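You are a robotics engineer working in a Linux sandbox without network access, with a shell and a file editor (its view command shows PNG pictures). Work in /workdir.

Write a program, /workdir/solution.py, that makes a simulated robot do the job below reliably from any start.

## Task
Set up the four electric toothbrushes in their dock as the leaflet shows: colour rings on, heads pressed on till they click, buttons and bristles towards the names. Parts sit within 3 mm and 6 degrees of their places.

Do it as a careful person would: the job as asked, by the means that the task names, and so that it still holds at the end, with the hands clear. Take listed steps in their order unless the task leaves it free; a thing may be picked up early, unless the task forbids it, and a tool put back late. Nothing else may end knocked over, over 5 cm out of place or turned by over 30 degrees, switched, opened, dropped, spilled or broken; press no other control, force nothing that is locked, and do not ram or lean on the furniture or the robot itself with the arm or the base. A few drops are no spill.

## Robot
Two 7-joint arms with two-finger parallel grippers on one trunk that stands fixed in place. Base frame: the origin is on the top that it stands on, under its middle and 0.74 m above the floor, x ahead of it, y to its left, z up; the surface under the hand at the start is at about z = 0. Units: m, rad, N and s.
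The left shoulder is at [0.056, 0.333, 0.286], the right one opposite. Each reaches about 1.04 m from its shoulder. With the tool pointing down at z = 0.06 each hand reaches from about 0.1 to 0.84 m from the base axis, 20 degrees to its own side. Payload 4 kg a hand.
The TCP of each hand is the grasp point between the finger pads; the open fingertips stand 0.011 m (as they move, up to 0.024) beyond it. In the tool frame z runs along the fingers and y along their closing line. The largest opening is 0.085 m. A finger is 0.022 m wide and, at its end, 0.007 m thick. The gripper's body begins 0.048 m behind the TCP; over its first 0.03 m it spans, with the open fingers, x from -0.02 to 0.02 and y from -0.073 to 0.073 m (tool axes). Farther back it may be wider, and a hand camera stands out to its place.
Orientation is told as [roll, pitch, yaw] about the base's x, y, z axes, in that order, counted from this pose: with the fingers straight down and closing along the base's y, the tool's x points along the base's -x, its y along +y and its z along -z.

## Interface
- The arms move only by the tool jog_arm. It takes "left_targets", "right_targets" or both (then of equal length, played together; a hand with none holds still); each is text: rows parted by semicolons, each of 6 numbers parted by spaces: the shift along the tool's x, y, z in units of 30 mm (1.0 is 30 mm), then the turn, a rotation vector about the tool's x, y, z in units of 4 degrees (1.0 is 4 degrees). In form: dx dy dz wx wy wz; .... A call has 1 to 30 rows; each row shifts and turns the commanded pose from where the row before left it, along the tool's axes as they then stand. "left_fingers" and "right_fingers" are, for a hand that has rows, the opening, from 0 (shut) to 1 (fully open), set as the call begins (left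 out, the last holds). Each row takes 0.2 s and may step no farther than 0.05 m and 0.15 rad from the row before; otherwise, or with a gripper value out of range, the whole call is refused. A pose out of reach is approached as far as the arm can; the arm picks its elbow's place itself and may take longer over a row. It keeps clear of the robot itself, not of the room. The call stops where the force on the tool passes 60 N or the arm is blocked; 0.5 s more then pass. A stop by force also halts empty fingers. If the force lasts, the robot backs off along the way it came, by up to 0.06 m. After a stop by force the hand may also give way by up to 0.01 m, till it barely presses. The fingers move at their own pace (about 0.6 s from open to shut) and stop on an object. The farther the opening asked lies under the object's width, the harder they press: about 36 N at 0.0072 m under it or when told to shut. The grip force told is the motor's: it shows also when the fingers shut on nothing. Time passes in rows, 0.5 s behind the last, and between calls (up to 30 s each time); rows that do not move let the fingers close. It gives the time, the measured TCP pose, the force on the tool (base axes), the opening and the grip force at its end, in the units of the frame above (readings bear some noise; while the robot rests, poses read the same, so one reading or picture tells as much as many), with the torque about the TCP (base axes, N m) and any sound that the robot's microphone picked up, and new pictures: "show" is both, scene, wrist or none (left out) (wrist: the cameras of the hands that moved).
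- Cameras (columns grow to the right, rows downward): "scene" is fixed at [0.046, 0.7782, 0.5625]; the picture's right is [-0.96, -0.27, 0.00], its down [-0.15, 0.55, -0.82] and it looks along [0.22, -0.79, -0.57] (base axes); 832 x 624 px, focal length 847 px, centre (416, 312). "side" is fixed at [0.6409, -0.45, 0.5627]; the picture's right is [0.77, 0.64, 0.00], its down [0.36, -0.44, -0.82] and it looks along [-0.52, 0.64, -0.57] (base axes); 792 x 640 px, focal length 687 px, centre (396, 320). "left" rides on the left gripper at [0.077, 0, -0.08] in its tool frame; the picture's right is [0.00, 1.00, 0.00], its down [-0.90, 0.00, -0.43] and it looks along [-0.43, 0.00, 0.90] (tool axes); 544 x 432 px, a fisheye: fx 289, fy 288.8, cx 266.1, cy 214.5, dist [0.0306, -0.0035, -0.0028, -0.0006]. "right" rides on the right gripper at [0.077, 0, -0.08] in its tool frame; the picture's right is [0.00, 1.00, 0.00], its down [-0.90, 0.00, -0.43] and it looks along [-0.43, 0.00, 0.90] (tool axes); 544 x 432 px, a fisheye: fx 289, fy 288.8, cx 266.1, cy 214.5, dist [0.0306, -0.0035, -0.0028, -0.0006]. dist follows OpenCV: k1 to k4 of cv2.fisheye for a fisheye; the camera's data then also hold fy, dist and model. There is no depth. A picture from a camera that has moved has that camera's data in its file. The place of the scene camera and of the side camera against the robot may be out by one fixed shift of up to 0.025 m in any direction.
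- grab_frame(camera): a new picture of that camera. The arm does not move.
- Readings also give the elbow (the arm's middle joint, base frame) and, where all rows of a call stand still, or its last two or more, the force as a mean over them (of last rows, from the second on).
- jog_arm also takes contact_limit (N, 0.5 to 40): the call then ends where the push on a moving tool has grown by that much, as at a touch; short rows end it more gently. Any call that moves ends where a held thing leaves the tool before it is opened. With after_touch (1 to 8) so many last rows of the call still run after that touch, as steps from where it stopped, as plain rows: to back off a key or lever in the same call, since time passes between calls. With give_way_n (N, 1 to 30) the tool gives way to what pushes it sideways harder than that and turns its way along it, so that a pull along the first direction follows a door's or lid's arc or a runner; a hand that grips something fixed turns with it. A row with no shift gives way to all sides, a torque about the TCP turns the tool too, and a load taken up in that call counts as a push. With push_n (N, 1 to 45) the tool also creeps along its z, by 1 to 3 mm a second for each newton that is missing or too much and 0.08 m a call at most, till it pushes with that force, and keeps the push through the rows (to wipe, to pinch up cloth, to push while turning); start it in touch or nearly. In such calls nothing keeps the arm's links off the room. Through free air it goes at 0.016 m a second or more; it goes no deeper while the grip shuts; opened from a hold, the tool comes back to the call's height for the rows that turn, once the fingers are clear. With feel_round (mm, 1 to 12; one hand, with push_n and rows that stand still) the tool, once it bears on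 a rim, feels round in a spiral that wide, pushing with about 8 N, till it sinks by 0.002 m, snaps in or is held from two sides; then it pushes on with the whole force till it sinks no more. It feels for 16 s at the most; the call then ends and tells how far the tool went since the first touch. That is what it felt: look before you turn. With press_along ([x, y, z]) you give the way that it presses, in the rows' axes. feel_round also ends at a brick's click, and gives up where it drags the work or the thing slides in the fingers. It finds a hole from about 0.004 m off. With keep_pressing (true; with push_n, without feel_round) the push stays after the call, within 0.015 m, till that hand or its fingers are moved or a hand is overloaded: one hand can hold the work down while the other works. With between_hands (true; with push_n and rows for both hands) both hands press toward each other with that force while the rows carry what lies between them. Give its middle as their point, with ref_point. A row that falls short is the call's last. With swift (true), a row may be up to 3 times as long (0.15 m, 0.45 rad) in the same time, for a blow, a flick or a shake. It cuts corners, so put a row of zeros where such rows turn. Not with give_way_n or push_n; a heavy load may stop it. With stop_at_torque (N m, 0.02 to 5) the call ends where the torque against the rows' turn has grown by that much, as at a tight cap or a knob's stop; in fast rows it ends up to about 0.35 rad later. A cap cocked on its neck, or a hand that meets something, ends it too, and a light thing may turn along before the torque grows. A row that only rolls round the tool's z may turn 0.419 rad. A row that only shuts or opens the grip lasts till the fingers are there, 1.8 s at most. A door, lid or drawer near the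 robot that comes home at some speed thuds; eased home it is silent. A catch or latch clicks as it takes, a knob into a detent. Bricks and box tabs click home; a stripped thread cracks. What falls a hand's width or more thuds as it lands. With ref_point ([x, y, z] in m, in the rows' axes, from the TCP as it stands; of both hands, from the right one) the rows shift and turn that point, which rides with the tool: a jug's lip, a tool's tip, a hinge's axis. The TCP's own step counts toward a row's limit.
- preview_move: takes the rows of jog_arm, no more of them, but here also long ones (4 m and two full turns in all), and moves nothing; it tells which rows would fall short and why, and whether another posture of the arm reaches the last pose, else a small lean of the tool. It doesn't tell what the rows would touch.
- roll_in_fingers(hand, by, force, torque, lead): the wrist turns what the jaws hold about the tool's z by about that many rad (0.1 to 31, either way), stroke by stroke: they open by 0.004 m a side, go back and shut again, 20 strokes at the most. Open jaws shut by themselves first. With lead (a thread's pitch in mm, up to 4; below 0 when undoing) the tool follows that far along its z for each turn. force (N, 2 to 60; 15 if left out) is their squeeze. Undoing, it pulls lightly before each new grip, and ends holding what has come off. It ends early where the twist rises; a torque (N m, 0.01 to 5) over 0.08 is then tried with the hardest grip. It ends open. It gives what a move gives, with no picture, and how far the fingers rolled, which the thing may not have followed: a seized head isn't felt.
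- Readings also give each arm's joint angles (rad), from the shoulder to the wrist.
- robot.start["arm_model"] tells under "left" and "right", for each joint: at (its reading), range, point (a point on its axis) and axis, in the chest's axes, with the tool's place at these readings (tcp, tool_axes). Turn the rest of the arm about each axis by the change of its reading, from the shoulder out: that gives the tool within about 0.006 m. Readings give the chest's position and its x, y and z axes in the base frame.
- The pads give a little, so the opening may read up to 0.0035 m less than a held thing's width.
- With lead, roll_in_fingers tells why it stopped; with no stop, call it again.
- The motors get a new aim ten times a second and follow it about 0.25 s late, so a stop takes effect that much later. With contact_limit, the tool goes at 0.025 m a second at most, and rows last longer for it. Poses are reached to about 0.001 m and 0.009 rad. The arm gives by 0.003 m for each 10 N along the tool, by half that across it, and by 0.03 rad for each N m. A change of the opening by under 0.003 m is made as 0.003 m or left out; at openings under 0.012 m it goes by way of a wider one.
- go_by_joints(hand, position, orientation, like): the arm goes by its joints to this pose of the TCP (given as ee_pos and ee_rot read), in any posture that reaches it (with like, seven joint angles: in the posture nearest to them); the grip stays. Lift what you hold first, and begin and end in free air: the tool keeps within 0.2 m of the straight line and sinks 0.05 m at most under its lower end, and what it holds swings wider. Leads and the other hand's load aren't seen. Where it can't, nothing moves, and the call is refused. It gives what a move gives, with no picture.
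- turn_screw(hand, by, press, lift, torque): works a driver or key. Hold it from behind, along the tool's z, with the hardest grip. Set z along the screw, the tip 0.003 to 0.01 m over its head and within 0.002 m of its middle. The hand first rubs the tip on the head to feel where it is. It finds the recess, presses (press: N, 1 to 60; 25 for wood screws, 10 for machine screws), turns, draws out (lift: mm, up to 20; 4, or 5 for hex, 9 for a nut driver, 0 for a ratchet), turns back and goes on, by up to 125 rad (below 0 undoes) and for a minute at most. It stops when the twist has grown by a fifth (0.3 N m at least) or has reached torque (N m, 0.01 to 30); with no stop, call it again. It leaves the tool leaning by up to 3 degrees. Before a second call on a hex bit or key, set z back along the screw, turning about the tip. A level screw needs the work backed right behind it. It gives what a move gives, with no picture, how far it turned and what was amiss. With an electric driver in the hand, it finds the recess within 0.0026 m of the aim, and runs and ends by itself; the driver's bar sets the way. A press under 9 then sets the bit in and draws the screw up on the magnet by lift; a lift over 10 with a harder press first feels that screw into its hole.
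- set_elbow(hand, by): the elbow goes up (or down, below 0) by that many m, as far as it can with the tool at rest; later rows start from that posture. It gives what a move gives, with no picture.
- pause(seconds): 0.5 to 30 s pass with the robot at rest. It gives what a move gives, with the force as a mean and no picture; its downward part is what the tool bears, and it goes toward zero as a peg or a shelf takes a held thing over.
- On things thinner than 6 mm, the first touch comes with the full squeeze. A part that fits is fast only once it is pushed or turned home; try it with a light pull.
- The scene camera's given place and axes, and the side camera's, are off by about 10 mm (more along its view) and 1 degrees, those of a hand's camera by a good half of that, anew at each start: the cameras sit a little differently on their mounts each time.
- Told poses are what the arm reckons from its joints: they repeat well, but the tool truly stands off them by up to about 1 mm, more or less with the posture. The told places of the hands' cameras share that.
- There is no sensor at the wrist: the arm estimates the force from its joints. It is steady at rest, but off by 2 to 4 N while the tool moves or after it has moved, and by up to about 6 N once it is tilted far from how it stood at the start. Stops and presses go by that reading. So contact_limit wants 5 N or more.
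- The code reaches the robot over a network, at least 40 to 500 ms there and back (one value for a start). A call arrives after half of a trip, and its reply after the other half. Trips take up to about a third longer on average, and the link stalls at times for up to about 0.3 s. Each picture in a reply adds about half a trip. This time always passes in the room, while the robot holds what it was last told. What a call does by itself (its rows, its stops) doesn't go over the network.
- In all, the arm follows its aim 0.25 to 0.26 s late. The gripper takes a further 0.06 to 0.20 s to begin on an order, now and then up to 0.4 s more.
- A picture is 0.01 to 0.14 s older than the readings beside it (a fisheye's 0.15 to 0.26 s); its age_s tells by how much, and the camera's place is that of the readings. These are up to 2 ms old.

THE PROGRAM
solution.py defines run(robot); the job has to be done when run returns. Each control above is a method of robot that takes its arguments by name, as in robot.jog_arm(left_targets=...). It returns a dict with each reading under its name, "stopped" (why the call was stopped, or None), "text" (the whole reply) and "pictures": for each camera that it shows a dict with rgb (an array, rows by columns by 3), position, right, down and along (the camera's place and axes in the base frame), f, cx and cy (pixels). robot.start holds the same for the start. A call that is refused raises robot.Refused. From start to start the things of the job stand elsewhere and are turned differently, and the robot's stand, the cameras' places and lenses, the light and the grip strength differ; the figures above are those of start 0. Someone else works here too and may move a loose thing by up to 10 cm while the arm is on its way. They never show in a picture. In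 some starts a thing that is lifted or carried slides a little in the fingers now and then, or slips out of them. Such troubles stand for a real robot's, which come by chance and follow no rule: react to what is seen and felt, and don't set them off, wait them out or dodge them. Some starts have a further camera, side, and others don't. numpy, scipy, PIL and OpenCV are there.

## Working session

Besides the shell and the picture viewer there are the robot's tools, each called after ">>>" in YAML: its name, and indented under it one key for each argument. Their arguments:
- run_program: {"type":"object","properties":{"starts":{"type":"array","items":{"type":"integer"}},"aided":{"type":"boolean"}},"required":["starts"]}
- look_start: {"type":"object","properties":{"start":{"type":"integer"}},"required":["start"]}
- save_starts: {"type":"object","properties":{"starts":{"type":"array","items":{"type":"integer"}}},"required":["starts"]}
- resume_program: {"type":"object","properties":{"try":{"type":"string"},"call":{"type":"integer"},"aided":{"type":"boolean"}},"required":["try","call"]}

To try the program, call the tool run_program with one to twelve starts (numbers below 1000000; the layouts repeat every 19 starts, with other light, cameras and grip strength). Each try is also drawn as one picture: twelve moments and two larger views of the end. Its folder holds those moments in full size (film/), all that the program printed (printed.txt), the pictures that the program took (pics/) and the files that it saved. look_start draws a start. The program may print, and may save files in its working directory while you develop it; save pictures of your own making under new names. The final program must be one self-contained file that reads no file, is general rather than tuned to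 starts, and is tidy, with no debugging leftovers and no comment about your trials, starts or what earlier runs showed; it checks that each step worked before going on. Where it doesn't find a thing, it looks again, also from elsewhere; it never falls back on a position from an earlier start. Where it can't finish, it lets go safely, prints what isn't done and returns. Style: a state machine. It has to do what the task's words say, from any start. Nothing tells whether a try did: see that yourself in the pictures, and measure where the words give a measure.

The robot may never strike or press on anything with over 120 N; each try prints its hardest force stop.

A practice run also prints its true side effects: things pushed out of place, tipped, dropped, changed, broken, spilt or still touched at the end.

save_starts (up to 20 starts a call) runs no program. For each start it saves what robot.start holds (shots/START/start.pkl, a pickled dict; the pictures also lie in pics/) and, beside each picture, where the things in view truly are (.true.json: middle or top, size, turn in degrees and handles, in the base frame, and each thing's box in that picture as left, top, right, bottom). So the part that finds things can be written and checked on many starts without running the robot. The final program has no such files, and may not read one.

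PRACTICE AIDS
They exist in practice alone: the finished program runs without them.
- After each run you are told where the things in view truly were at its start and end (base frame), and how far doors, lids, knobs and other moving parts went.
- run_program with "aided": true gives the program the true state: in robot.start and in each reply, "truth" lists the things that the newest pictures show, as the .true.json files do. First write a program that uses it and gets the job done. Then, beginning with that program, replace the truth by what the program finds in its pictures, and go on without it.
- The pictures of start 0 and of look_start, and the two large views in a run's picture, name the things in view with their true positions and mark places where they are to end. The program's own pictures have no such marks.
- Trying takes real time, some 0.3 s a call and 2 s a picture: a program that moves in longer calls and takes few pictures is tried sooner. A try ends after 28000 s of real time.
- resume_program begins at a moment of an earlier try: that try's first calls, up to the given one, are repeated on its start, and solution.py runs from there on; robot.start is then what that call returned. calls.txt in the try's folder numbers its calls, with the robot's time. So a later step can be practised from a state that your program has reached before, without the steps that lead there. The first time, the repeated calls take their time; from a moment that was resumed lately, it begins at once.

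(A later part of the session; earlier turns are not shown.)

```bash
cd /workdir && cat src/a_head.py src/h_scene.py
```

```text
"""Sets up four electric toothbrushes in their dock: handles, then colour rings, then heads.

Lengths are in metres, angles in radians, poses are (position, axes) in the base frame.
A part's z runs up its axis from its foot; its front (button, bristles, names) faces its -y.
"""
import copy
import math
from enum import Enum

import cv2
import numpy as np
from scipy import ndimage
from scipy.spatial.transform import Rotation

# ---------------------------------------------------------------- the product, as on the leaflet

BRUSHES = (("black", "red"), ("white", "purple"), ("pink", "yellow"), ("green", "blue"))

DOCK_HALF = (0.1275, 0.045)
DOCK_TOP, RIM_TOP = 0.020, 0.034
SOCKETS = np.array([[(k - 1.5) * 0.06, 0.008, DOCK_TOP] for k in range(4)])
DOTS = SOCKETS + [-0.014, -0.036, 0.0]
HOLDER_HALF = (0.085, 0.025)
HOLDER_TOP = 0.012
PEGS = np.array([[(k - 1.5) * 0.04, 0.0, HOLDER_TOP] for k in range(4)])
LEAFLET_HALF, LEAFLET_DEPTH, LEAFLET_TOP = 0.21, 0.155, 0.265

SHOULDER, NECK_TOP, SHAFT_TOP = 0.140, 0.148, 0.170
PANEL_FOOT, PANEL_TOP, PANEL_ANGLE = 0.029, 0.101, 0.663
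BUTTON, BUTTON_RADIUS = np.array([0.0, -0.0145, 0.088]), 0.0049
RING_HEIGHT, RING_OUTER, RING_INNER = 0.008, 0.0084, 0.0063
HEAD_LENGTH, DISC_AT, DISC_RADIUS = 0.077, 0.070, 0.007
HANDLE_PROFILE = ((0.0, 0.0135), (0.110, 0.0135), (0.126, 0.0125), (SHOULDER, 0.009))
TUFT_PROFILE = ((-0.003, DISC_RADIUS), (0.0036, DISC_RADIUS), (0.0044, 0.006), (0.011, 0.006))
HEAD_PROFILE = ((0.0, 0.007), (0.020, 0.0065), (0.050, 0.0036), (0.063, 0.0036))

# ---------------------------------------------------------------- geometry

UP = np.array([0.0, 0.0, 1.0])
FRONT = np.array([0.0, -1.0, 0.0])
WORKPLACE = np.array([0.3, 0.0, 0.0])
TOOL_DOWN = np.diag([-1.0, 1.0, -1.0])
RANDOM = np.random.default_rng(0)


def turn(vector):
    """Rotation matrices for rotation vectors."""
    vector = np.asarray(vector, float)
    return Rotation.from_rotvec(vector.reshape(-1, 3)).as_matrix().reshape(vector.shape[:-1] + (3, 3))


def turn_of(matrix):
    """Rotation vectors for rotation matrices."""
    return Rotation.from_matrix(matrix.reshape(-1, 3, 3)).as_rotvec().reshape(matrix.shape[:-1])


def about_y(angle):
    return turn(np.multiply.outer(angle, [0.0, 1.0, 0.0]))


def about_z(angle):
    return turn(np.multiply.outer(angle, UP))


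def tool_axes(yaw, pitch):
    """The tool pointing down, its fingers swung ahead by pitch, then turned by yaw."""
    return about_z(yaw) @ about_y(-np.asarray(pitch)) @ TOOL_DOWN


def apply(matrix, vector):
    return (matrix @ np.asarray(vector)[..., None])[..., 0]


def inverse(matrix):
    return np.swapaxes(matrix, -1, -2)


def compose(pose, local):
    """A pose that is given in another pose's frame."""
    return pose[0] + apply(pose[1], local[0]), pose[1] @ local[1]


def undo(pose):
    return -apply(inverse(pose[1]), pose[0]), inverse(pose[1])


def raised(pose, height):
    return pose[0] + height * UP, pose[1]


def length(vector):
    return np.linalg.norm(vector, axis=-1)


def unit(vector):
    return vector / (length(vector)[..., None] + 1e-12)


def wrap(angle):
    return (angle + math.pi) % (2 * math.pi) - math.pi


def yaw_of(axes):
    return math.atan2(axes[1, 0] - axes[0, 1], axes[0, 0] + axes[1, 1])


def frame_along(way):
    """Axes whose z points that way, and whose x is level."""
    level = unit(np.cross(UP, way) + [1e-7, 0, 0])
    return np.stack([level, np.cross(way, level), way], -1)


def grid(*ranges):
    """Every combination of the values, one per row."""
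    return np.stack(np.meshgrid(*ranges, indexing="ij"), -1).reshape(-1, len(ranges))


def every(firsts, seconds):
    """Every pair of one of the firsts and one of the seconds, as two arrays."""
    first, second = grid(np.arange(len(firsts)), np.arange(len(seconds))).T
    return np.asarray(firsts)[first], np.asarray(seconds)[second]


def circle(count):
    angle = np.arange(count) * 2 * math.pi / count
    return np.stack([np.cos(angle), np.sin(angle), np.zeros(count)], -1)


class Trouble(Exception):
    """A step that did not work out."""


class Refusal(Trouble):
    """A move that the robot would not make."""



# ---------------------------------------------------------------- the scene

LEANS = 0.17 * circle(12)


def camera_mast():
    mast = Space()
    mast.add_capsule((0, 0, 0.09), (-0.17, 0, 0.8), 0.018)
    mast.add_capsule((0, 0, 0.01), (0, 0, 0.02), 0.045)
    mast.add_box((-0.0175, 0, 0.075), np.eye(3), (0.0925, 0.03, 0.025))
    return mast


class Scene:
    """What is known of the table and the things on it."""

    def __init__(self, hands):
        self.hands = hands
        self.parts = [kind(slot) for kind in (Handle, Ring, Head) for slot in range(4)]
        self.held = None
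        self.setbacks = 0
        self.dock = self.holder = self.table = None
        self.screens = camera_mast()
        self.room = Space()
        self.room.add_box((0.6, 0, 0), np.eye(3), (0.45, 1, 0.27))
        self.room.add_box((0.9, 0, 0), np.eye(3), (0.33, 1, 0.55))

    # ---- solid things

    def slabs(self, lowered=0.004):
        """The dock and the holder, a little lower than they are, so that the fingertips may come down to them."""
        space = Space()
        if self.dock:
            space.add_box(*self.dock, (*DOCK_HALF, DOCK_TOP - lowered))
            space.add_box(*self.holder, (*HOLDER_HALF, HOLDER_TOP - lowered))
            for socket in SOCKETS:
                for half in ((0.018, 0.007), (0.007, 0.018), (0.014, 0.014)):
                    space.add_box(*compose(self.dock, (socket, np.eye(3))), (*half, RIM_TOP - DOCK_TOP))
            for peg in compose(self.holder, (PEGS, np.eye(3)))[0]:
                space.add_capsule(peg, peg + 0.014 * UP, 0.003)
        return space

    def others(self, *but):
        """The parts that stand about, but for the given ones."""
        return Space(*(part.solid(part.pose) for part in self.parts if not part.lost and part not in (self.held, *but)))

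    def cover(self, *but):
        """The parts, held or not, that may hide the given ones."""
        return Space(*(part.solid(part.pose) for part in self.parts if not part.lost and part not in but))

    def obstacles(self, hand, *but, resting=True):
        """All that the hand has to keep clear of, with the other arm at rest or as it stands.

        A lost part may have fallen into its seat. The hands do not go round behind the mast.
        """
        space = Space(self.screens, self.room, self.slabs(), self.others(*but))
        space.add_box((-0.6, 0, 0), np.eye(3), (0.45, 0.15, 1.5))
        for part in self.parts:
            if part.lost and self.dock:
                seat = compose(self.dock, (SOCKETS[part.slot] + (part.seat + max(part.perches)) * UP, np.eye(3)))
                space = Space(space, part.solid(seat))
        other, = (each for each in self.hands if each is not hand)
        for start, end, radius in other.chain.links(other.rest if resting and not other.resting else other.joints):
            space.add_capsule(start, end, radius + 0.02 * (start[2] > 0.1))
        return space

    def columns(self):
        space = Space(self.screens)
        for hand in self.hands:
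            space.add_capsule(*hand.chain.links(hand.rest)[0])
        return space

    # ---- taking in pictures

    def take(self, hand):
        """The hand's newest picture, with a note of what stood in its way."""
        view = hand.view
        view.arms = Space()
        for each in self.hands:
            for link in each.chain.links(each.joints)[:4 if each is hand else 6]:
                view.arms.add_capsule(*link)
        view.screen(Space(view.arms, self.screens))
        return view

    def chart(self, views):
        """Finds the furniture, and how the cameras sit on the hands; tells whether all was found."""
        for hand in self.hands:
            sight_fingers([view for view in views if view.hand is hand])
        dock = find_dock(views, None, calibrating=True)
        leaflet, holder = find_leaflet(views, None), find_holder(views, None)
        if not (dock and leaflet and holder):
            return False
        self.dock, self.holder = dock, holder
        slope = np.array([0, LEAFLET_DEPTH, LEAFLET_TOP])
        tilt = turn((math.atan2(LEAFLET_TOP, LEAFLET_DEPTH), 0, 0))
        self.screens = camera_mast()
        self.screens.add_box(*compose(leaflet, (slope / 2 - 0.004 * tilt[:, 2], tilt)),
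                             (LEAFLET_HALF, length(slope) / 2, 0.004))
        self.screens.add_box(*compose(leaflet, (-0.1 * FRONT, np.eye(3))), (LEAFLET_HALF, 0.1, 0.004))
        for view in views:
            view.screen(Space(view.arms, self.screens))
        self._chart_room(views, leaflet)
        return True

    def _chart_room(self, views, leaflet):
        """Notes the table, the wall behind it, and whatever else covers much of it, which is taken to be tall."""
        share, count = top_view(views, "table", 0.0)
        bare = largest_patch((share * count > 0.8) & (share > 0.3))
        way, far = find_wall(bare, leaflet)
        across, behind, _ = np.moveaxis((CELLS - leaflet[0]) @ leaflet[1], -1, 0)
        tall = ~bare & (CELLS @ way > far - 0.35) & (Space(self.columns(), self.slabs()).distance(CELLS) > 0.06)
        tall &= (np.abs(across) > LEAFLET_HALF + 0.12) | (behind > 0.3)
        tall = cv2.morphologyEx(tall.astype(np.uint8), cv2.MORPH_OPEN, disc(0.035)) > 0
        gap = ndimage.distance_transform_edt(~tall) * CELL - 0.025
        reach = np.min([length(CELLS - hand.chain.foot) for hand in self.hands], 0)
        self.table = hull_of(bare) & (CELLS @ way < far - 0.02) & ~tall & (reach < 0.8)
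        self.room = Space()
        self.room.fields = [lambda points: far - 0.01 - points @ way,
                            lambda points: np.maximum(gap[cell_of(points)], points[:, 2] - 0.55)]

    def ground(self, points):
        """The height of the table, the holder, the dock or a socket's rim under each point."""
        height = np.zeros(points.shape[:-1])
        blocks = [(self.holder, HOLDER_HALF, 0.018, HOLDER_TOP), (self.dock, DOCK_HALF, 0.027, DOCK_TOP)]
        blocks += [(compose(self.dock, (socket, np.eye(3))), (0.0186, 0.0186), 0.0186, RIM_TOP) for socket in SOCKETS]
        for (position, axes), half, corner, top in blocks:
            beyond = np.abs((points - position) @ axes[:, :2]) - half + corner
            height[length(np.maximum(beyond, 0)) < corner] = top
        return height

    def laid(self, part, middles, yaws):
        """The poses in which the part lies on its two highest supports, with its middle over each point."""
        ways = about_z(yaws)[..., 0]
        steps = np.append(np.linspace(-1, -0.1, 6) * part.balance, np.linspace(0.1, 1, 6) * (part.span - part.balance))
        bulk = np.array(part.bulk)
        radii = np.interp(steps + part.balance, bulk[:, :2].ravel(), np.repeat(bulk[:, 2], 2))
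        lift = self.ground(middles[:, None] + steps[:, None] * ways[:, None]) + radii
        behind, ahead = grid(np.arange(6), np.arange(6, 12)).T
        slope = (lift[:, ahead] - lift[:, behind]) / (steps[ahead] - steps[behind])
        height = lift[:, behind] - slope * steps[behind]
        best = np.arange(len(ways)), (height - 1e-3 * np.abs(slope)).argmax(1)
        axes = frame_along(unit(ways + np.outer(slope[best].clip(-0.5, 0.5), UP)))
        return np.column_stack([middles[:, :2], height[best]]) - part.balance * axes[..., 2], axes

    def spots(self, views):
        """The places on the table, the dock and the holder where something may be."""
        share, count = top_view(views, "table", 0.0)
        odd = cv2.dilate(((share < 0.55) & (count > 0)).astype(np.uint8), disc(0.005)) > 0
        spots = CELLS[odd & self.table]
        spots = spots[np.minimum(self.columns().distance(spots), self.columns().distance(spots + 0.04 * UP)) > 0.005]
        return spots + np.outer(self.ground(spots), UP)

    def locate(self, part, views, spots):
        """Looks for a lost part in the seats made for it, on the table, on the dock and on the holder.

        Tells how sure the find is, from 0 to 1.
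        """
        last, fallen = part.pose, part.pose is not None or part.tries > 1
        seen = [view.past(self.cover(part, self.parts[part.slot])) for view in views]
        found = [(0, None)]
        for odds, poses in self._seats(part, fallen):
            found += [(odds * sureness, pose) for sureness, pose in self._candidates(part, seen, *poses, alone=False)]
        for odds, seen, poses in self._haunts(part, views, spots, fallen):
            if max(sureness for sureness, _ in found) > (0.6 if fallen else 0.45):
                break
            found += [(odds * sureness, pose) for sureness, pose in self._candidates(part, seen, *poses)]
        sureness, pose = max(found, key=lambda candidate: candidate[0])
        if sureness > 0.12:
            part.settle(pose)
            part.views = views[-3:]
        else:
            part.pose, part.lost = last, True
        return sureness

    def _seats(self, part, fallen):
        """The odds and the poses of the part on a peg, in a socket or on its handle, where it may also lean."""
        handle = self.parts[part.slot]
        if isinstance(part, Head):
            yield 1.0, every(compose(self.holder, (PEGS, np.eye(3)))[0], self.holder[1] @ about_z([0, math.pi]))
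        if fallen and (part is handle or not handle.lost):
            places, axes = compose(self.dock, (SOCKETS, np.eye(3))) if part is handle else compose(
                handle.pose, (on_axis(*part.perches) + part.seat * UP, np.eye(3)))
            stances = axes @ about_z(part.rolls)
            yield 1.0, every(places, stances)
            yield 0.75 if part is handle else 1.0, every(places, np.concatenate(turn(LEANS)[:, None] @ stances))

    def _haunts(self, part, views, spots, fallen):
        """Where else the part may be: the odds, the pictures as they count there, and the poses."""
        dots = Space()
        for dot in compose(self.dock, (DOTS, np.eye(3)))[0]:
            dots.add_capsule(dot, dot + 0.001 * UP, 0.005)
        on_table, on_slab, lying = part.odds
        for odds, level, cover in ((on_table, spots[:, 2] == 0, self.slabs(0.001)), (on_slab, spots[:, 2] > 0, dots)):
            seen = [view.past(Space(self.cover(part), cover)) for view in views]
            yield odds, seen, every(spots[level], about_z(part.rolls))
        if fallen:
            seen = [view.past(Space(self.cover(part), dots, self.slabs(0.008))) for view in views]
            positions, axes = self.laid(part, *every(spots, np.radians(np.arange(0, 180, 10))))
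            colours, table = part.lying_probes
            ends = positions[:, None] + table[[0, 2], :3] @ inverse(axes)
            like = sum(likeness(view.tints(ends), colours[0]) * view.sees(ends) for view in seen).max(1)
            yield lying, seen, (positions[like > 0.4], axes[like > 0.4])

    def _candidates(self, part, views, positions, axes, alone=True):
< truncated lines 342-436 >
... 0.004, 0.0003, 0.001, 0.001, 0.02), 5, self.cover())
        dock = fit.pose if fit.support > 0.35 and fit.count > 20 else find_dock([view], self.cover())
        self._move_dock(dock or self.dock)
        return True if dock else False if fit.shown > 90 else None

    def _move_dock(self, dock):
        """Notes the dock's new pose; what is seated in it goes along."""
        motion = compose(dock, undo(self.dock))
        for part in [part for part in self.parts if self.seated(part) and part is not self.held]:
            part.pose = compose(motion, part.pose)
        self.dock = dock

    def measure_seated(self, handle, view):
        """Refines where a handle stands within the little play that its socket leaves it."""
        socket = self.goal(handle)[0]
        handle.pose = Fit(handle_outline, (socket, about_z(yaw_of(handle.pose[1]))), [view],
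                          (0.0007, 0.0007, 0.0003, 0.002, 0.002, 1e-4), 2.5, self.cover(handle)).pose

    def follow_slabs(self, views):
        """Finds the dock and the holder anew if the pictures show that they are not where they were."""
        if self._gone(dock_outline, self.dock, views):
            self._move_dock(find_dock(views, self.cover()) or self.dock)
        if self._gone(holder_outline, self.holder, views):
            self.holder = find_holder(views, self.cover()) or self.holder

    def _gone(self, outline, pose, views):
        fit = Fit(outline, pose, views, FLAT, 3, self.cover())
        return fit.support < 0.35 and fit.shown > 30

    def observe(self, view):
        """Marks the parts as lost that the picture should show but does not; tells whether all are there."""
        missing = [part for part in self.parts if not part.lost and part is not self.held and self._absent(part, view)]
        for part in missing:
            part.lost = True
        return not missing

    def _colours(self, part, view):
        """How well the colours at the part's place match its own, from 0 to 1; NaN where that is not in plain view."""
        cover = self.cover(part, self.parts[part.slot]) if self.seated(part) else self.cover(part)
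        positions = part.pose[0] + grid([-0.003, 0, 0.003], [-0.003, 0, 0.003], [0])
        total, shown = part.resemblance([view], positions, part.pose[1], part.upright, cover, alone=False)
        return (total / shown).max() if shown.min() > 0.7 else math.nan

    def _absent(self, part, view):
        """Whether the part's place is in plain view without its colours; glare may bleach those, so edges count too.

        A handle is there if its ring or its head is.
        """
        if length(part.pose[0] - view.place) > 0.45:
            return False
        if isinstance(part, Handle) and self.seated(part):
            if any(self.seated(top) and self._colours(top, view) > 0.4 for top in self.parts[part.slot + 4::4]):
                return False
            if self._askew(part, view):
                return True
        faded = self._colours(part, view) < 0.12
        return faded and (isinstance(part, Ring) or self.fit(part, [view], 0.006).support < 0.5)

    def _askew(self, handle, view):
        """Whether a handle that is taken to stand plumb in its socket is seen to lean in it."""
        def fit(lean):
            spread = (0.001,) * 3 + (0.003 + length(lean) / 4,) * 2 + (1e-4,)
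            return Fit(handle_outline, (handle.pose[0], turn(lean) @ handle.pose[1]), [view], spread, 5, cover)

        cover = Space(self.cover(*self.parts[handle.slot::4]), self.columns())
        plumb = fit(0 * UP)
        if plumb.support > 0.45 or plumb.shown < 60:
            return False
        best = max(map(fit, LEANS), key=lambda each: each.strength)
        return best.support > 0.45 and best.strength > 1.5 * plumb.strength and best.pose[1][2, 2] < 0.995

    # ---- goals

    def whim(self, shape):
        """Random costs that grow with the setbacks since the last progress, so that no failed plan is kept to."""
        return min(self.setbacks, 3) * RANDOM.uniform(size=shape)

    def goal(self, part):
        """Where the part belongs: rings and heads go by their handle as it stands."""
        socket = compose(self.dock, (SOCKETS[part.slot], np.eye(3)))
        if not part.seat:
            return socket
        handle = self.parts[part.slot].pose
        top = handle[0] + part.seat * handle[1][:, 2]
        return np.append(top[:2], socket[0][2] + part.seat), socket[1]

    def seated(self, part):
        if part.lost or not part.plumb:
            return False
        miss = part.pose[0] - self.goal(part)[0]
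        return length(miss[:2]) < 0.009 and abs(miss[2]) < part.snug

    def twist(self, part):
        return abs(wrap(yaw_of(part.pose[1]) - yaw_of(self.dock[1]))) if part.twists.any() else 0.0

    def done(self, part):
        if not self.seated(part):
            return False
        if isinstance(part, Handle):
            square = not part.worth_a_look and part.yaw_doubt < 1 and self.twist(part) < math.radians(3.5)
            return square or self.seated(self.parts[4 + part.slot])
        return isinstance(part, Ring) or part.home

    def undone(self):
        return [part for part in self.parts if not self.done(part)]

    def blocked(self, part):
        """Whether another part is in the way down to the part's goal."""
        others = self.others(*self.parts[part.slot::4])
        column = self.goal(part)[0] + on_axis(*np.arange(0.005, 0.2, 0.005))
        return bool(others.capsules) and others.distance(column).min() < part.radius

    def strays(self):
        """The parts that are on the dock but not in their seats."""
        return [part for part in self.parts if not self.seated(part) and part.pose[0][2] < SHOULDER / 2
                and self.ground(np.array(part.capsules(part.pose)[0][:2])).max() >= DOCK_TOP]

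    def free_spot(self):
        """A clear place on the table, handy for both arms."""
        spots = CELLS[self.table][::5]
        clear = Space(self.columns(), self.room, self.slabs(), self.others()).distance(spots + 0.05 * UP)
        cost = length(spots - WORKPLACE) - 5 * np.minimum(clear, 0.12) + 0.03 * self.whim(len(spots))
        return spots[cost.argmin()], np.eye(3)

    def blind(self, tools, target, *but):
        """Whether the camera of a hand at each of the tool poses fails to see the target."""
        eyes, axes = compose(tools, (CAMERA_PLACE, CAMERA_AXES))
        across, down, ahead = np.moveaxis(apply(inverse(axes), target - eyes), -1, 0)
        hidden = Space(self.columns(), self.others(*but)).hides(target, eyes.reshape(-1, 3)).reshape(down.shape)
        return hidden | (np.abs(down + 0.1 * ahead) > 0.7 * ahead) | (np.abs(across) > ahead)


# ---------------------------------------------------------------- planning

class Station:
    """Tool poses at which a hand is to work: for each its cost, its rise, and the posture at the top of that."""

    def __init__(self, hand, poses, wanted, foot, space, spheres):
        self.cost, self.rise = np.full(wanted.shape, np.inf), np.zeros(wanted.shape)
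        self.top = np.zeros(wanted.shape + (7,))
        for rise, extra in ((max(CRUISE - foot, LEAST_RISE), 0), (LEAST_RISE, 2)):
            open_ = wanted & np.isinf(self.cost)
            if open_.any() and not (extra and rise == self.rise.max()):
                cost, self.top[open_] = hand.chain.stations(poses[0][open_], poses[1][open_], rise, space, spheres)
                self.cost[open_], self.rise[open_] = cost + extra, rise


class Reach:
    """The ways for a hand to come down on a part; a grip is the tool's pose in the part's frame."""

    def __init__(self, scene, hand, part, opening, grips, costs):
        self.hand, self.part, self.opening, self.grips = hand, part, opening, grips
        self.origin, self.lying = part.pose, not part.upright
        self.tools, self.spheres = compose(part.pose, grips), hand_spheres(opening)
        self.station = Station(hand, self.tools, np.isfinite(costs), part.pose[0][2], scene.obstacles(hand, part),
                               self.spheres)
        self.costs = costs + self.station.cost + 2 * scene.blind(raised(self.tools, 0.05), part.middle, part)
        self.costs += hand.resting + scene.whim(costs.shape)

    def adopt(self, costs):
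        """Decides on the cheapest of the grips."""
        best = np.unravel_index(costs.argmin(), costs.shape)
        self.cost, self.grip = costs[best], (self.grips[0][best], self.grips[1][best])
        self.top, self.rise = self.station.top[best], self.station.rise[best]
        return best

    def pick(self):
        """The tool's pose at the part as it is now seen; how a lying part is rolled makes no difference."""
        position, axes = self.part.pose
        return compose((position, axes @ about_z(-self.lying * yaw_of(self.origin[1].T @ axes))), self.grip)


class Transfer(Reach):
    """The best way for a hand to take a part and bring it to its goal, turned by one of the allowed twists."""

    def __init__(self, scene, hand, part, aside=False):
        opening = part.opening if part.upright else max(part.opening, 0.032)
        super().__init__(scene, hand, part, opening, *part.grips(aside))
        self.aside, self.goal = False, scene.goal(part)
        self.twists = np.zeros(len(YAWS)) if self.lying or part.yaw_doubt > 1 else part.twists
        costs = self.costs
        if aside:
            self.set_aside(scene)
        else:
            handle, steps = scene.parts[part.slot], np.arange(len(YAWS))
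            costs = costs[:, None] + self.twists[steps - steps[:, None]][..., None]
            tools = compose(self.goal, self.grips)
            wanted = np.isfinite(costs).any(0) & (not scene.blocked(part))
            place = Station(hand, tools, wanted, self.goal[0][2], scene.obstacles(hand, part, handle), self.spheres)
            costs = (costs + place.cost + 2 * scene.blind(raised(tools, 0.03), self.goal[0], part, handle)).min(1)
        self.adopt(costs)

    def set_aside(self, scene):
        self.aside, self.goal, self.twists = True, scene.free_spot(), np.zeros(len(YAWS))

    def end(self, twist):
        """The part's pose at the goal; one that is set aside stands or lies there as it did where it was taken."""
        pose = self.goal[0], self.goal[1] @ about_z(twist)
        if not (self.aside and self.lying):
            return pose
        axes = self.origin[1]
        foot = -self.part.balance * axes[:, 2] * (1, 1, 0) - self.part.lowest((np.zeros(3), axes)) * UP
        return compose(pose, (foot, axes))


class Removal(Transfer):
    """The best way for a hand to take a part anyhow and set it aside."""

    def __init__(self, scene, hand, part):
        super().__init__(scene, hand, part, aside=True)


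class Sweeping(Reach):
    """The best way for a hand to push a low part into the open, with its shut fingers just over the ground."""

    def __init__(self, scene, hand, part):
        space = scene.obstacles(hand, part)
        starts, strokes, worth = self._strokes(scene, part, space)
        index, yaw, lean, spin = grid(np.arange(len(worth)), YAWS[::2], STEEP_PITCHES[::2], YAWS[:12:6]).T
        index, axes = index.astype(int), tool_axes(yaw, lean) @ about_z(spin)
        positions = starts[index] + np.outer(np.abs(axes[:, 2, :2]) @ (0.011, 0.007), UP) - FINGERTIP * axes[..., 2]
        strokes, costs = strokes[index], worth[index] + 2.0 * lean
        for share, solid in ((0, part.solid(part.pose)), (0, space), (1, space), (0.66, space), (0.33, space)):
            open_ = np.isfinite(costs)
            room = solid.hand_room((positions + share * strokes)[open_], axes[open_], hand_spheres(0))
            costs[open_] += np.where(room > 0, 0, np.inf)
        super().__init__(scene, hand, part, 0.0, compose(undo(part.pose), (positions, axes)), costs)
        self.stroke = strokes[self.adopt(self.costs)]

    @staticmethod
    def _strokes(scene, part, space):
        """Where the fingertips may start, how they go from there, and the cost of where that leaves the part."""
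        heading, far = grid(YAWS[::2], (0.025, 0.05, 0.08)).T
        ways = about_z(heading + math.atan2(part.pose[1][1, 2], part.pose[1][0, 2]))[..., 0]
        behind = np.arange(0.015, 0.14, 0.003)
        clear = part.solid(part.pose).distance(part.middle - behind[:, None, None] * ways) > 0.018
        starts = part.middle - behind[clear.argmax(0), None] * ways
        starts[:, 2] = scene.ground(starts) + 0.004
        body, shifts = part.spheres(part.pose), np.linspace(0, far, 9)[..., None] * ways
        gaps = Space(space, scene.columns()).distance(body[:, :3] + shifts[..., None, :]) - body[:, 3] + 0.004
        ends = part.middle + shifts[-1]
        free = (gaps > np.minimum(gaps[0], 0) - 0.003).all((0, 2)) & scene.table[cell_of(ends)]
        free &= (starts[:, 2] < part.middle[2] + 0.002) & (part.span < 0.02 or not part.upright)
        cost = 2 * np.exp(-gaps[-1].min(1) / 0.03) + 8 * np.exp(-gaps[-1] / 0.04).mean(1) + 5 * length(ends - WORKPLACE)
        return starts, (far + 0.008)[:, None] * ways, np.where(free, cost + np.abs(np.sin(2 * heading)), np.inf)


class Vantage:
    """The best posture for a hand's camera to see a point from; merit rates the eye's places from 0 to 1."""

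    def __init__(self, scene, hand, target, merit, cover):
        self.hand = hand
        yaw, away, height, pitch = grid(YAWS, (0.11, 0.17, 0.23, 0.38), (0.33, 0.38, 0.46), (-0.3, 0, 0.3)).T
        axes = tool_axes(yaw, pitch)
        eyes = target * (1, 1, 0) - away[:, None] * about_z(yaw)[..., 0] + height[:, None] * UP
        cost, postures = hand.chain.stations(eyes - axes @ CAMERA_PLACE, axes, 0.0, scene.obstacles(hand),
                                             hand_spheres(OPEN))
        askew = length(unit(target - eyes) - axes @ CAMERA_AXES[:, 2])
        cost += 8 * height + 4 * (away > 0.3) + 2 * (eyes[:, 0] < 0.05) + 6 * askew ** 2 - 7 * merit(eyes)
        cost += 8 * Space(cover, scene.columns()).hides(target, eyes)
        cost += 0.1 * np.abs(postures - hand.joints).sum(1) + hand.resting + 0.5 * scene.whim(cost.shape)
        self.cost, self.posture = cost.min(), postures[cost.argmin()]


class Tamping:
    """The best way for a hand to push on the top of a head with its shut fingers."""

    def __init__(self, scene, hand, head):
        self.hand, self.part = hand, head
        yaw, pitch = grid(YAWS, STEEP_PITCHES[:5] / 1.5).T
        axes = tool_axes(yaw, pitch)
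        grips = HEAD_LENGTH * UP - FINGERTIP * axes[..., 2], axes
        station = Station(hand, compose(scene.goal(head), grips), np.full(len(yaw), True), CRUISE,
                          scene.obstacles(hand, head), hand_spheres(0))
        cost = station.cost + 8 * np.abs(pitch) + hand.resting + scene.whim(pitch.shape)
        best = cost.argmin()
        self.cost, self.top, self.grip = cost[best], station.top[best], (grips[0][best], axes[best])
```

```bash
cd /workdir && sed -n 200,305p src/h_scene.py
```

```text
            positions, axes = self.laid(part, *every(spots, np.radians(np.arange(0, 180, 10))))
            colours, table = part.lying_probes
            ends = positions[:, None] + table[[0, 2], :3] @ inverse(axes)
            like = sum(likeness(view.tints(ends), colours[0]) * view.sees(ends) for view in seen).max(1)
            yield lying, seen, (positions[like > 0.4], axes[like > 0.4])

    def _candidates(self, part, views, positions, axes, alone=True):
        """The likeliest of the poses, refined, each with how sure it is (0 to 1)."""
        def score(positions, axes):
            total, shown = part.resemblance(views, positions, axes, upright, alone=alone)
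            return total / (shown + 0.15 * len(views) + 0.1)

        if not len(positions):
            return []
        upright, middles = axes[0, 2, 2] > 0.9, positions + part.balance * axes[..., 2]
        trust = 0.6 ** sum(length(middles - place) < 0.03 for place in part.doubted) * np.ones(len(middles))
        scores = trust * np.concatenate([score(positions[i:i + 5000], axes[i:i + 5000])
                                         for i in range(0, len(positions), 5000)])
        nearby = grid(*[np.arange(-2, 3) * CELL / 4] * 2, [0.0]) * alone
        found = []
        while len(found) < 6 and scores.max() > max([0.08] + [1.2 * sureness for sureness, _ in found]):
            best = scores.argmax()
            finer = score(positions[best] + nearby, axes[best])
            part.settle((positions[best] + nearby[finer > 0.95 * finer.max()].mean(0), axes[best]))
            fit = self.fit(part, views, 0.006)
            found.append((trust[best] * finer.max() * fit.support * part.likelihood(views, fit.pose), fit.pose))
            scores[length((middles - middles[best])[:, :2]) < 0.025] = 0
        return found

    def fit(self, part, views, doubt):
        """The part's pose where it rests, as the pictures' edges tell it."""
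        reach = np.clip(250 * doubt / min(length(view.place - part.middle) for view in views), 2, 10)
        cover = Space(self.cover(part), self.columns())
        if not part.upright:
            return self._fit_lying(part, views, doubt, reach, cover)
        if isinstance(part, Head) and part.pose[0][2] > SHOULDER:
            return self._fit_perched(part, views, reach, cover)
        lean = 0.003 if part.plumb else 0.05
        spread = doubt, doubt, 0.0005, lean, lean, part.roll_doubt
        fits = []
        for shift in (0 * UP, *(doubt * circle(6))):
            pose = part.pose[0] + shift, part.pose[1]
            fits.append(Fit(part.outline, pose, views, spread, reach, cover, pivot=part.middle + shift))
            if fits[0].support > 0.55:
                break
        return max(fits, key=lambda fit: fit.strength * (1.15 if fit is fits[0] else 1))

    def _fit_perched(self, head, views, reach, cover):
        """Tries a head that is on its shaft leaning every way."""
        position = np.append(self.goal(head)[0][:2], head.pose[0][2])
        leans = turn(np.concatenate([[0 * UP], 0.07 * circle(6), 0.15 * circle(12)]))
        spread = 0.0007, 0.0007, 0.002, 0.03, 0.03, head.roll_doubt
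        return max((Fit(head.outline, (position, axes), views, spread, min(reach, 4), cover)
                    for axes in (head.pose[1], *leans @ about_z(yaw_of(head.pose[1])))), key=head.merit)

    def _fit_lying(self, part, views, doubt, reach, cover):
        """Tries a lying part either way round, slid along and rolled.

        Pictures from several sides may also tell that it leans on something other than the dock or the holder.
        """
        def attempt(pose, rise):
            spread = doubt, rise, doubt, rise / part.balance, 0.03 + 0.4 * doubt / part.balance, part.roll_doubt
            return Fit(part.outline, pose, views, spread, reach, cover, frame_along(pose[1][:, 2]),
                       pose[0] + part.balance * pose[1][:, 2])

        way = part.pose[1][:, 2]
        slides, flips = grid(np.array([0, -0.08, 0.08]) * part.span, [0, math.pi]).T
        positions, frames = self.laid(part, part.middle + np.outer(slides, way), math.atan2(way[1], way[0]) + flips)
        rises = 0.001 + 0.15 * np.abs(positions[:, 2] + part.balance * frames[:, 2, 2] - part.radius)
        best = max((attempt((position, axes @ about_z(roll)), rise)
                    for position, axes, rise in zip(positions, frames, rises) for roll in part.rolls[::3]),
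                   key=part.merit)
        if len(views) > 1:
            free = max((attempt(pose, 0.008) for pose in (part.pose, best.pose)), key=part.merit)
            if part.merit(free) > 1.2 * part.merit(best) and part.lowest(free.pose) > -0.002:
                return free
        return best

    def measure(self, part, view, doubt=0.006, stays=False):
        """Refines the part's pose, or with stays only its turn; tells whether the picture bore the part out.

        The answer is None where the picture shows too little of it, or too pale edges, to tell.
        """
        views = [view] if part.upright else part.views[-2:] + [view]
        fit = self.fit(part, views, doubt)
        newest = fit.agrees[len(fit.agrees) - len(fit.edges[-1].points):]
        if newest.sum() < max(20, 0.35 * len(newest)):
            pale = isinstance(part, Head) and part.upright and self._colours(part, view) > 0.6
            return False if len(newest) > 40 and not pale else None
        part.views = views
        if not stays:
            part.pose = fit.pose
        if isinstance(part, Handle) and part.upright:
            part.read_front(view, fit.pose[0], self.cover(part))
        elif isinstance(part, Head) and part.upright:
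            part.roll_doubt = max(fit.doubt[5], 0.06)
        return True

    def measure_dock(self, view):
        """Refines the dock's pose on one picture, or finds it anew; the answer is like that of measure."""
        fit = Fit(lambda eye: np.concatenate([dock_outline(eye), dock_body_outline(eye)]), self.dock, [view],
                  (0.004, 0.004, 0.0003, 0.001, 0.001, 0.02), 5, self.cover())
        dock = fit.pose if fit.support > 0.35 and fit.count > 20 else find_dock([view], self.cover())
        self._move_dock(dock or self.dock)
        return True if dock else False if fit.shown > 90 else None
```

```bash
cd /workdir && cat src/i_job.py
```

```text
# ---------------------------------------------------------------- the job

State = Enum("State", "SURVEY CHOOSE SEARCH INSPECT SWEEP GRASP CARRY INSERT PRESS RELEASE TAMP VERIFY RECOVER "
                      "FINISH END")

MOST_TROUBLES, MOST_TRIES, MOST_LOOKS, MOST_SURVEYS = 60, 20, 10, 8
TOUCH, HARDEST_PUSH = 7, 48
AIMS = 0.0016 * np.concatenate([[0 * UP], circle(6)[[0, 2, 4, 3, 5, 1]], 1.7 * circle(12)[1::2]])


def cheapest(plans):
    return min(plans, key=lambda plan: plan.cost)


class Job:
    """The state machine. Each state is the method of that name, which returns the next state.

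    SURVEY -> CHOOSE -> GRASP -> CARRY -> INSERT (-> PRESS) -> RELEASE -> CHOOSE ... -> VERIFY -> FINISH.
    CHOOSE also sends for SEARCH (a part is missing), INSPECT (a handle's front is not known), SWEEP (a fallen part
    cannot be taken where it is) and TAMP (a head has not clicked). Trouble in any state leads to RECOVER.
    """

    def __init__(self, robot):
        self.hands = [Hand(robot, side) for side in ("left", "right")]
        self.scene = Scene(self.hands)
        self.hand = self.hands[0]
        self.part = self.plan = None
        self.grip = self.first_grip = None
        self.twist = self.first_width = 0.0
        self.views = []
        self.surveys = self.troubles = self.put_offs = 0

    def run(self):
        state = State.SURVEY
        while state is not State.END:
            try:
                state = self.step(state)
            except Trouble as trouble:
                print(f"Trouble in {state.name}: {trouble}")
                self.troubles += 1
                self.scene.setbacks += 1
                state = State.RECOVER if self.troubles < MOST_TROUBLES else State.FINISH

    def step(self, state):
        return getattr(self, state.name.lower())()

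    # ---- moves and looks that the states share

    def go(self, hand, posture):
        """Takes a hand to a posture, with the other arm out of the way."""
        for other in self.hands:
            if other is not hand and not other.resting:
                self.move(other, other.rest)
        self.move(hand, posture)

    def move(self, hand, posture):
        self.hand = hand
        spheres = hand_spheres(hand.opening)
        if self.scene.held:
            spheres = np.concatenate([spheres, self.part.spheres(self.grip)])
        hand.travel(posture, self.scene.obstacles(hand, resting=False), spheres)

    def see(self, pose=None):
        """A new picture from the working hand, after it has gone to the pose."""
        if pose is None:
            self.hand.look()
        else:
            self.hand.glide(pose, look=True)
        view = self.scene.take(self.hand)
        if self.scene.held:
            self.check_held(view)
        return view

    def see_from_best(self, target, merit, *but):
        """A picture of the target from a place of merit that has not been tried since the last progress, if any."""
        tried = np.array([view.place for view in self.views] + [-UP])

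        def fresh_merit(eyes):
            return merit(eyes) - 0.7 * np.exp(-length(eyes[:, None] - tried).min(1) / 0.06)

        cover = self.scene.cover(*but)
        vantage = cheapest(Vantage(self.scene, hand, target, fresh_merit, cover) for hand in self.hands)
        if math.isinf(vantage.cost):
            return None
        self.go(vantage.hand, vantage.posture)
        self.hand.open_wide()
        self.views.append(self.see())
        return self.views[-1]

    def all_there(self, view):
        """Tells whether the picture shows the parts where they were; if not, older pictures no longer count."""
        if self.scene.observe(view):
            return True
        self.views = [view]
        return False

    def holding(self):
        return self.hand.opening > 0.004

    def put_down(self):
        """Lowers what is held, if anything, till it touches, and lets it go there."""
        hand, part = self.hand, self.scene.held
        if part:
            hand.glide(raised(hand.pose, -0.005 - part.lowest(compose(hand.pose, self.grip))), step=0.005, touch=TOUCH)
            hand.fingers(self.plan.opening)
            part.pose, part.lost, self.scene.held = compose(hand.pose, self.grip), True, None
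            hand.glide(raised(hand.aim, LEAST_RISE))

    def check_held(self, view):
        """Makes sure that the part is still in the fingers, and measures how far it has slid or swung in them."""
        part = self.part
        if not self.holding():
            raise Trouble(f"the {part.name} has left the fingers")
        position, axes = compose(view.tool, self.first_grip)
        pads = view.tool[0] + (FINGERTIP - part.bite) * view.tool[1][:, 2]
        ahead = unit(np.cross(view.tool[1][:, 1], axes[:, 2]))
        frame = np.stack([ahead, np.cross(axes[:, 2], ahead), axes[:, 2]], -1)
        sags, play = part.looseness(self.first_width - self.hand.opening)
        spread = (0.001 if self.plan.lying else 0.0003, 0.001, 0.002, *(np.array(play) / 2 + 1e-4))
        sags = np.outer(sags, axes[:, 2])
        if self.plan.lying:
            sags = np.vstack([sags, 0.004 * axes @ self.plan.origin[1][2]])
        swings = [times * angle * axis for angle, axis in zip(play[:2], frame.T) if angle > 0.02
                  for times in (1, -1, 2, -2)]
        best = 0
        for sag in sags:
            for swing in [0 * UP] + swings:
                pose = pads + turn(swing) @ (position - sag - pads), turn(swing) @ axes
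                fit = Fit(part.outline, pose, [view], spread, 3, None, frame, pads)
                score = fit.strength * (fit.support > 0.3) / (1 + 20 * length(sag - sags[0]) + 2 * length(swing))
                if score > best:
                    best, self.grip = score, compose(undo(view.tool), fit.pose)
        part.pose = compose(view.tool, self.grip)

    # ---- states: finding things

    def survey(self):
        """Looks round with both hands from high up, and finds all things in those pictures."""
        if self.surveys == MOST_SURVEYS:
            return State.FINISH
        shift = (0, 0.15, -0.1, 0.08)[self.surveys % 4]
        self.surveys += 1
        views = []
        for hand in self.hands:
            if hand.pose[0][2] < 0.305:
                hand.glide(raised(hand.pose, 0.31 - hand.pose[0][2]))
            hand.open_wide()
        for hand in sorted(self.hands, key=lambda hand: hand.inward * hand.pose[0][1]):
            side = math.copysign(2.0, hand.joints[6] * hand.chain.signs[6])
            for swing, lean, spins in ((0.3, -0.3, (side, 0, -side)), (1.0, -0.15, (-side, 0, side))):
                for spin in spins:
                    swing_, lean_ = (swing + abs(shift)) * hand.inward, lean + shift
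                    posture = hand.chain.signs * (swing_, lean_, 0, 1.62, 0, 1.32 - lean_, spin)
                    if np.abs(posture - hand.joints)[:6].max() < 0.3:
                        views.append(self.see(hand.chain.forward(posture)[:2]))
                    else:
                        self.go(hand, posture)
                        views.append(self.see())
        if self.scene.dock:
            self.scene.follow_slabs(views)
        elif not self.scene.chart(views):
            print("The dock, the holder or the leaflet was not found; looking again.")
            return State.SURVEY
        spots = self.scene.spots(views)
        for part in self.scene.parts:
            if part.lost:
                self.scene.locate(part, views, spots)
        for handle in self.scene.parts[:4]:
            for view in views:
                if not handle.lost:
                    self.scene.measure(handle, view, 0.003, stays=True)
        return State.CHOOSE

    def search(self):
        """Looks for a missing part, nearest first to where it was last seen, till an aimed look bears out a find."""
        scene, part = self.scene, self.part
        part.tries += 1
        last, leeway = (WORKPLACE, 0.5) if part.pose is None else (part.pose[0] * (1, 1, 0), 0.25)
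        promise = scene.table * np.exp(-length(CELLS - last) / leeway)
        ground = CELLS + (scene.ground(CELLS)[..., None] + 0.004) * UP
        suspect = None if part.pose is None else part.middle
        aims = []
        for _ in range(MOST_LOOKS):
            aims.append(CELLS.reshape(-1, 3)[promise.argmax()] + 0.04 * UP if suspect is None else suspect)
            promise *= 1 - 0.8 * np.exp(-length(CELLS - aims[-1] * (1, 1, 0)) / 0.1)
            part.lost, suspect = True, None
            view = self.see_from_best(aims[-1], lambda eyes: 0)
            if view is None:
                continue
            seen = view.past(Space(scene.cover(), scene.slabs(0))).sees(ground)
            promise *= 1 - 0.8 * seen * ramp(0.55 - length(ground - view.place), 0.2)
            self.all_there(view)
            scene.follow_slabs(self.views)
            sureness = scene.locate(part, self.views, scene.spots(self.views))
            if not part.lost and length(aims - part.middle).min() > 0.03:
                suspect = part.middle
            elif sureness > 0.35:
                break
        if not part.lost:
            return State.CHOOSE
        part.doubted.clear()
        self.views.clear()
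        return State.SURVEY

    def inspect(self):
        """Looks at a handle from where its front is likeliest to be, and measures all handles in that picture."""
        scene, handle = self.scene, self.part
        odds = (YAWS == 0) if handle.yaw_doubt < 1 else np.exp(handle.votes / 10)
        fronts = apply(handle.pose[1] @ about_z(YAWS), FRONT)
        target = handle.pose[0] + 0.07 * UP

        def merit(eyes):
            facing = np.maximum(unit(eyes - target) @ fronts.T - 0.1, 0) @ odds / length(eyes - target)
            return facing / facing.max()

        handle.looks += 1
        view = self.see_from_best(target, merit, handle)
        if view is None:
            return State.CHOOSE
        self.all_there(view)
        if scene.seated(handle):
            scene.measure_dock(view)
        for each in scene.parts[:4]:
            if not each.lost:
                scene.measure(each, view, stays=each.plumb)
        return State.CHOOSE

    # ---- states: doing the work

    def choose(self):
        """Decides on the next step: all handles first, then all rings, then all heads."""
        scene = self.scene
        undone = scene.undone()
        if not undone:
            return State.VERIFY
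        todo = [part for part in undone if type(part) is type(undone[0])]
        for self.part in scene.parts:
            if self.part.lost:
                return State.SEARCH if self.part.tries < MOST_TRIES else State.FINISH
        todo = [part for part in todo if not scene.seated(part)] or todo
        todo = [part for part in todo if part.tries < MOST_TRIES]
        for self.part in todo:
            if isinstance(self.part, Head) and self.part.pressed and scene.seated(self.part):
                return State.TAMP
            if self.part.worth_a_look:
                return State.INSPECT
        strays = [part for part in scene.strays() if part.tries < MOST_TRIES]
        for parts, way in ((todo, Transfer), (strays, Removal), (strays, Sweeping), (todo, Removal), (todo, Sweeping)):
            plans = []
            for part in parts:
                if not plans or cheapest(plans).cost > 6.5:
                    plans += [way(scene, hand, part) for hand in self.hands]
            if plans and cheapest(plans).cost < math.inf:
                self.plan = cheapest(plans)
                self.part = self.plan.part
                return State.SWEEP if way is Sweeping else State.GRASP
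        if not todo:
            return State.FINISH
        todo[0].doubt()
        return State.CHOOSE

    def sighted(self, view, doubt):
        """Measures the part that the hand is coming down on; the answer is like that of Scene.measure."""
        if not self.all_there(view):
            raise Trouble("something is not where it was")
        measured = self.scene.measure(self.part, view, doubt)
        if length(self.part.pose[0] - self.plan.origin[0]) > 0.015:
            raise Trouble(f"the {self.part.name} is not where it was")
        return measured

    def approach(self):
        """Comes down to just above the part, looking on the way; tells the tool's pose at the part."""
        plan, part, hand = self.plan, self.part, self.plan.hand
        part.tries += 1
        self.go(hand, plan.top)
        hand.fingers(plan.opening)
        from_afar = self.sighted(self.see(), 0.01)
        pose = plan.pick()
        if not hand.can_reach(pose):
            raise Trouble(f"the {part.name} is out of reach")
        lead = max(max(a[2], b[2]) + radius for a, b, radius in part.capsules(part.pose)) + 0.042 - pose[0][2]
        from_near = self.sighted(self.see(raised(pose, lead)), 0.004)
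        if not (from_afar if from_near is None else from_near):
            part.doubt()
            raise Trouble(f"the {part.name} is not plain to see")
        hand.glide(raised(plan.pick(), lead))
        return plan.pick()

    def sweep(self):
        """Pushes a fallen part that the fingers cannot get round into the open."""
        plan, part, hand = self.plan, self.part, self.plan.hand
        pose = self.approach()
        if hand.glide(pose, step=0.005, touch=TOUCH):
            if hand.pose[0][2] - pose[0][2] > 0.005:
                part.doubt()
                raise Trouble(f"the hand met something on its way down beside the {part.name}")
            pose = hand.pose
        hand.glide((pose[0] + plan.stroke, pose[1]), step=0.005, touch=2 * TOUCH)
        part.pose, part.lost = (part.pose[0] + hand.pose[0] - pose[0], part.pose[1]), True
        self.views.clear()
        hand.glide(raised(hand.aim, LEAST_RISE), step=0.015)
        return State.CHOOSE

    def grasp(self):
        """Takes the part and lifts it."""
        scene, plan, part, hand = self.scene, self.plan, self.part, self.plan.hand
        pose = self.approach()
        touched = hand.glide(pose, step=0.005, touch=TOUCH + 2)
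        if touched and hand.pose[0][2] - pose[0][2] > 0.004 * plan.lying:
            raise Trouble(f"the hand met something on its way down to the {part.name}")
        self.sighted(self.see(), 0.002)
        pose = plan.pick()
        hand.glide(raised(pose, touched * (hand.pose[0][2] + 0.003 - pose[0][2])), step=0.005)
        hand.fingers(0)
        if not -0.004 < hand.opening - part.width < 0.006:
            part.doubt()
            raise Trouble(f"the fingers missed the {part.name}")
        self.grip = self.first_grip = compose(undo(hand.pose), part.pose)
        self.first_width, self.put_offs = hand.opening, 0
        scene.held, plan.origin = part, part.pose
        part.gripped()
        way_out = part.pose[1][:, 2] if part.upright else UP
        hand.glide((hand.aim[0] + 0.025 * way_out, hand.aim[1]), step=0.008)
        self.see(raised(hand.aim, plan.rise - 0.025))
        return State.CARRY

    def carry(self):
        """Takes the held part to above its goal."""
        scene, plan, part, hand = self.scene, self.plan, self.part, self.hand
        handle = scene.parts[part.slot]
        tools = compose(plan.end(YAWS), undo(self.grip))
        space = scene.obstacles(hand) if plan.aside else scene.obstacles(hand, handle)
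        station = Station(hand, tools, np.isfinite(plan.twists), plan.goal[0][2], space, hand_spheres(plan.opening))
        cost = station.cost + plan.twists + 2 * scene.blind(raised(tools, 0.03), plan.goal[0], handle)
        cost += 0.1 * np.abs(station.top - hand.joints).sum(1) + scene.whim(cost.shape)
        if math.isinf(cost.min()):
            raise Trouble(f"the {part.name} cannot be put down as it is held")
        self.twist = YAWS[cost.argmin()]
        self.go(hand, station.top[cost.argmin()])
        return State.INSERT

    def seat_pose(self, view):
        """The tool's pose with the held part at its goal, as the picture tells it."""
        scene, plan, part = self.scene, self.plan, self.part
        self.all_there(view)
        if not plan.aside:
            handle = scene.parts[part.slot]
            there = scene.measure_dock(view) is not False and (part is handle or scene.seated(handle))
            if not there or length(scene.goal(part)[0] - plan.goal[0]) > 0.015:
                raise Trouble(f"the place for the {part.name} is not where it was")
            if part is not handle:
                scene.measure_seated(handle, view)
            plan.goal = scene.goal(part)
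        return compose(plan.end(self.twist), undo(self.grip))

    def insert(self):
        """Lowers the held part till it touches; if that is too high up, it is lifted and aimed anew.

        So is a head that gets right down unpressed: it is beside its shaft.
        A head that lay on the table is only slipped over its shaft, to be taken again squarely.
        """
        plan, part, hand = self.plan, self.part, self.hand
        pose = self.seat_pose(self.see())
        if not hand.can_reach(pose):
            raise Trouble(f"the place for the {part.name} is out of reach")
        head = isinstance(part, Head) and not plan.aside
        above, snug = part.entry + 0.012, 0.015 if plan.aside else part.snug
        for offset in AIMS:
            pose = self.seat_pose(self.see(raised(pose, above)))
            shifted = pose[0] + offset, pose[1]
            hand.glide(raised(shifted, above - 0.004), step=0.005)
            if head and plan.lying:
                arrived = not hand.glide(raised(shifted, 0.013), step=0.0025, touch=TOUCH)
            else:
                slid = length(self.grip[0] - self.first_grip[0])
                arrived = hand.glide(raised(shifted, -0.012 - slid), step=0.0025, touch=TOUCH)
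            gap = hand.pose[0][2] - pose[0][2]
            beside = head and gap < 0.002
            if arrived and gap < snug and not beside and self.holding():
                return State.PRESS if head and not plan.lying else State.RELEASE
            hand.glide(raised(hand.aim, above - gap), step=0.01)
        raise Trouble(f"the {part.name} does not go in")

    def press(self):
        """Pushes the head down its shaft until it clicks, or slides in the fingers."""
        hand, head = self.hand, self.part
        foot = compose(hand.pose, self.grip)[0][2]
        head.pressed = True
        head.home = hand.push_home(hand.pose[0][2] - foot + self.plan.goal[0][2] - 0.003, HARDEST_PUSH)
        return State.RELEASE

    def release(self):
        """Lets go, draws back, and checks that the part stands where it was put."""
        scene, plan, part, hand = self.scene, self.plan, self.part, self.hand
        position, axes = plan.end(self.twist)
        held = compose(hand.pose, self.grip)
        if not plan.lying:
            axes = about_z(yaw_of(held[1]))
        if isinstance(part, Head) and not part.home:
            position = position + np.clip(held[0][2] - position[2], 0.005, 0.015) * UP
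        hand.fingers(plan.opening)
        scene.held = None
        if plan.lying:
            part.settle((position, axes))
        part.released((position, axes))
        part.lost = plan.aside
        scene.setbacks *= plan.aside
        self.views.clear()
        hand.glide(raised(hand.aim, 0.02), step=0.01)
        self.all_there(self.see(raised(hand.aim, LEAST_RISE - 0.02)))
        return State.CHOOSE

    def tamp(self):
        """Presses a head home that has not clicked, with the shut fingers on its top."""
        scene, head = self.scene, self.part
        head.tries += 1
        plan = cheapest(Tamping(scene, hand, head) for hand in self.hands)
        if math.isinf(plan.cost):
            raise Trouble(f"the {head.name} is out of reach")
        hand = plan.hand
        self.go(hand, plan.top)
        view = self.see()
        if not self.all_there(view):
            raise Trouble("something is not where it was")
        scene.measure_dock(view)
        pose = compose(scene.goal(head), plan.grip)
        hand.fingers(0)
        hand.glide(raised(pose, 0.03))
        if not hand.glide(raised(pose, -0.005), step=0.0025, touch=TOUCH):
            head.lost = True
            raise Trouble(f"the {head.name} was not felt")
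        head.home = hand.push_home(pose[0][2] - 0.005, HARDEST_PUSH) or hand.pose[0][2] - pose[0][2] < 0.002
        hand.glide(raised(pose, 0.06))
        return State.CHOOSE

    def verify(self):
        """Looks at the finished dock from its front."""
        scene = self.scene
        target, front = scene.dock[0] + 0.14 * UP, scene.dock[1] @ FRONT
        view = self.see_from_best(target, lambda eyes: unit((eyes - target) * (1, 1, 0)) @ front, *scene.parts)
        if view is None:
            return State.FINISH
        for handle in scene.parts[:4]:
            handle.lost = scene.measure(handle, view, 0.003, stays=True) is False
        self.all_there(view)
        return State.CHOOSE if any(part.lost for part in scene.parts) else State.FINISH

    # ---- states: when things go wrong, and the end

    def recover(self):
        """Takes stock of the fingers, rises clear, and sets aside a part that is still held.

        After a run of setbacks, all that is not yet done is looked for anew.
        """
        scene, part, hand = self.scene, self.part, self.hand
        hand.wait()
        self.views.clear()
        if scene.held and not self.holding():
            below = compose(hand.pose, self.grip)[0] * (1, 1, 0), np.eye(3)
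            over_seat = length((below[0] - scene.goal(part)[0])[:2]) < 0.02
            part.pose, part.lost, scene.held = scene.goal(part) if over_seat else below, True, None
        if not scene.held and part and hand.opening < part.opening - 0.004:
            hand.fingers(part.opening)
        lowest = compose(hand.pose, self.grip)[0][2] if scene.held else hand.pose[0][2] - FINGERTIP
        if lowest < CRUISE + 0.06:
            hand.glide(raised(hand.pose, np.clip(CRUISE - lowest, 0.06, LEAST_RISE + 0.03)), step=0.015)
        if scene.held and self.put_offs < 4:
            self.put_offs += 1
            self.plan.set_aside(scene)
            return State.CARRY
        self.put_down()
        if scene.dock and scene.setbacks % 6:
            return State.CHOOSE
        for part in scene.undone():
            part.lost = True
        return State.SURVEY

    def finish(self):
        """Sets down what is still held, puts the arms to rest, and tells what is not done."""
        scene, hand = self.scene, self.hand
        try:
            self.put_down()
            self.go(hand, hand.rest)
        except Trouble as trouble:
            print(f"The arms are not at rest: {trouble}")
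        undone = [part.name for part in scene.undone()]
        print("Not done: " + ", ".join(undone) if undone else "All four toothbrushes are set up.")
        return State.END


def run(robot):
    Job(robot).run()
```

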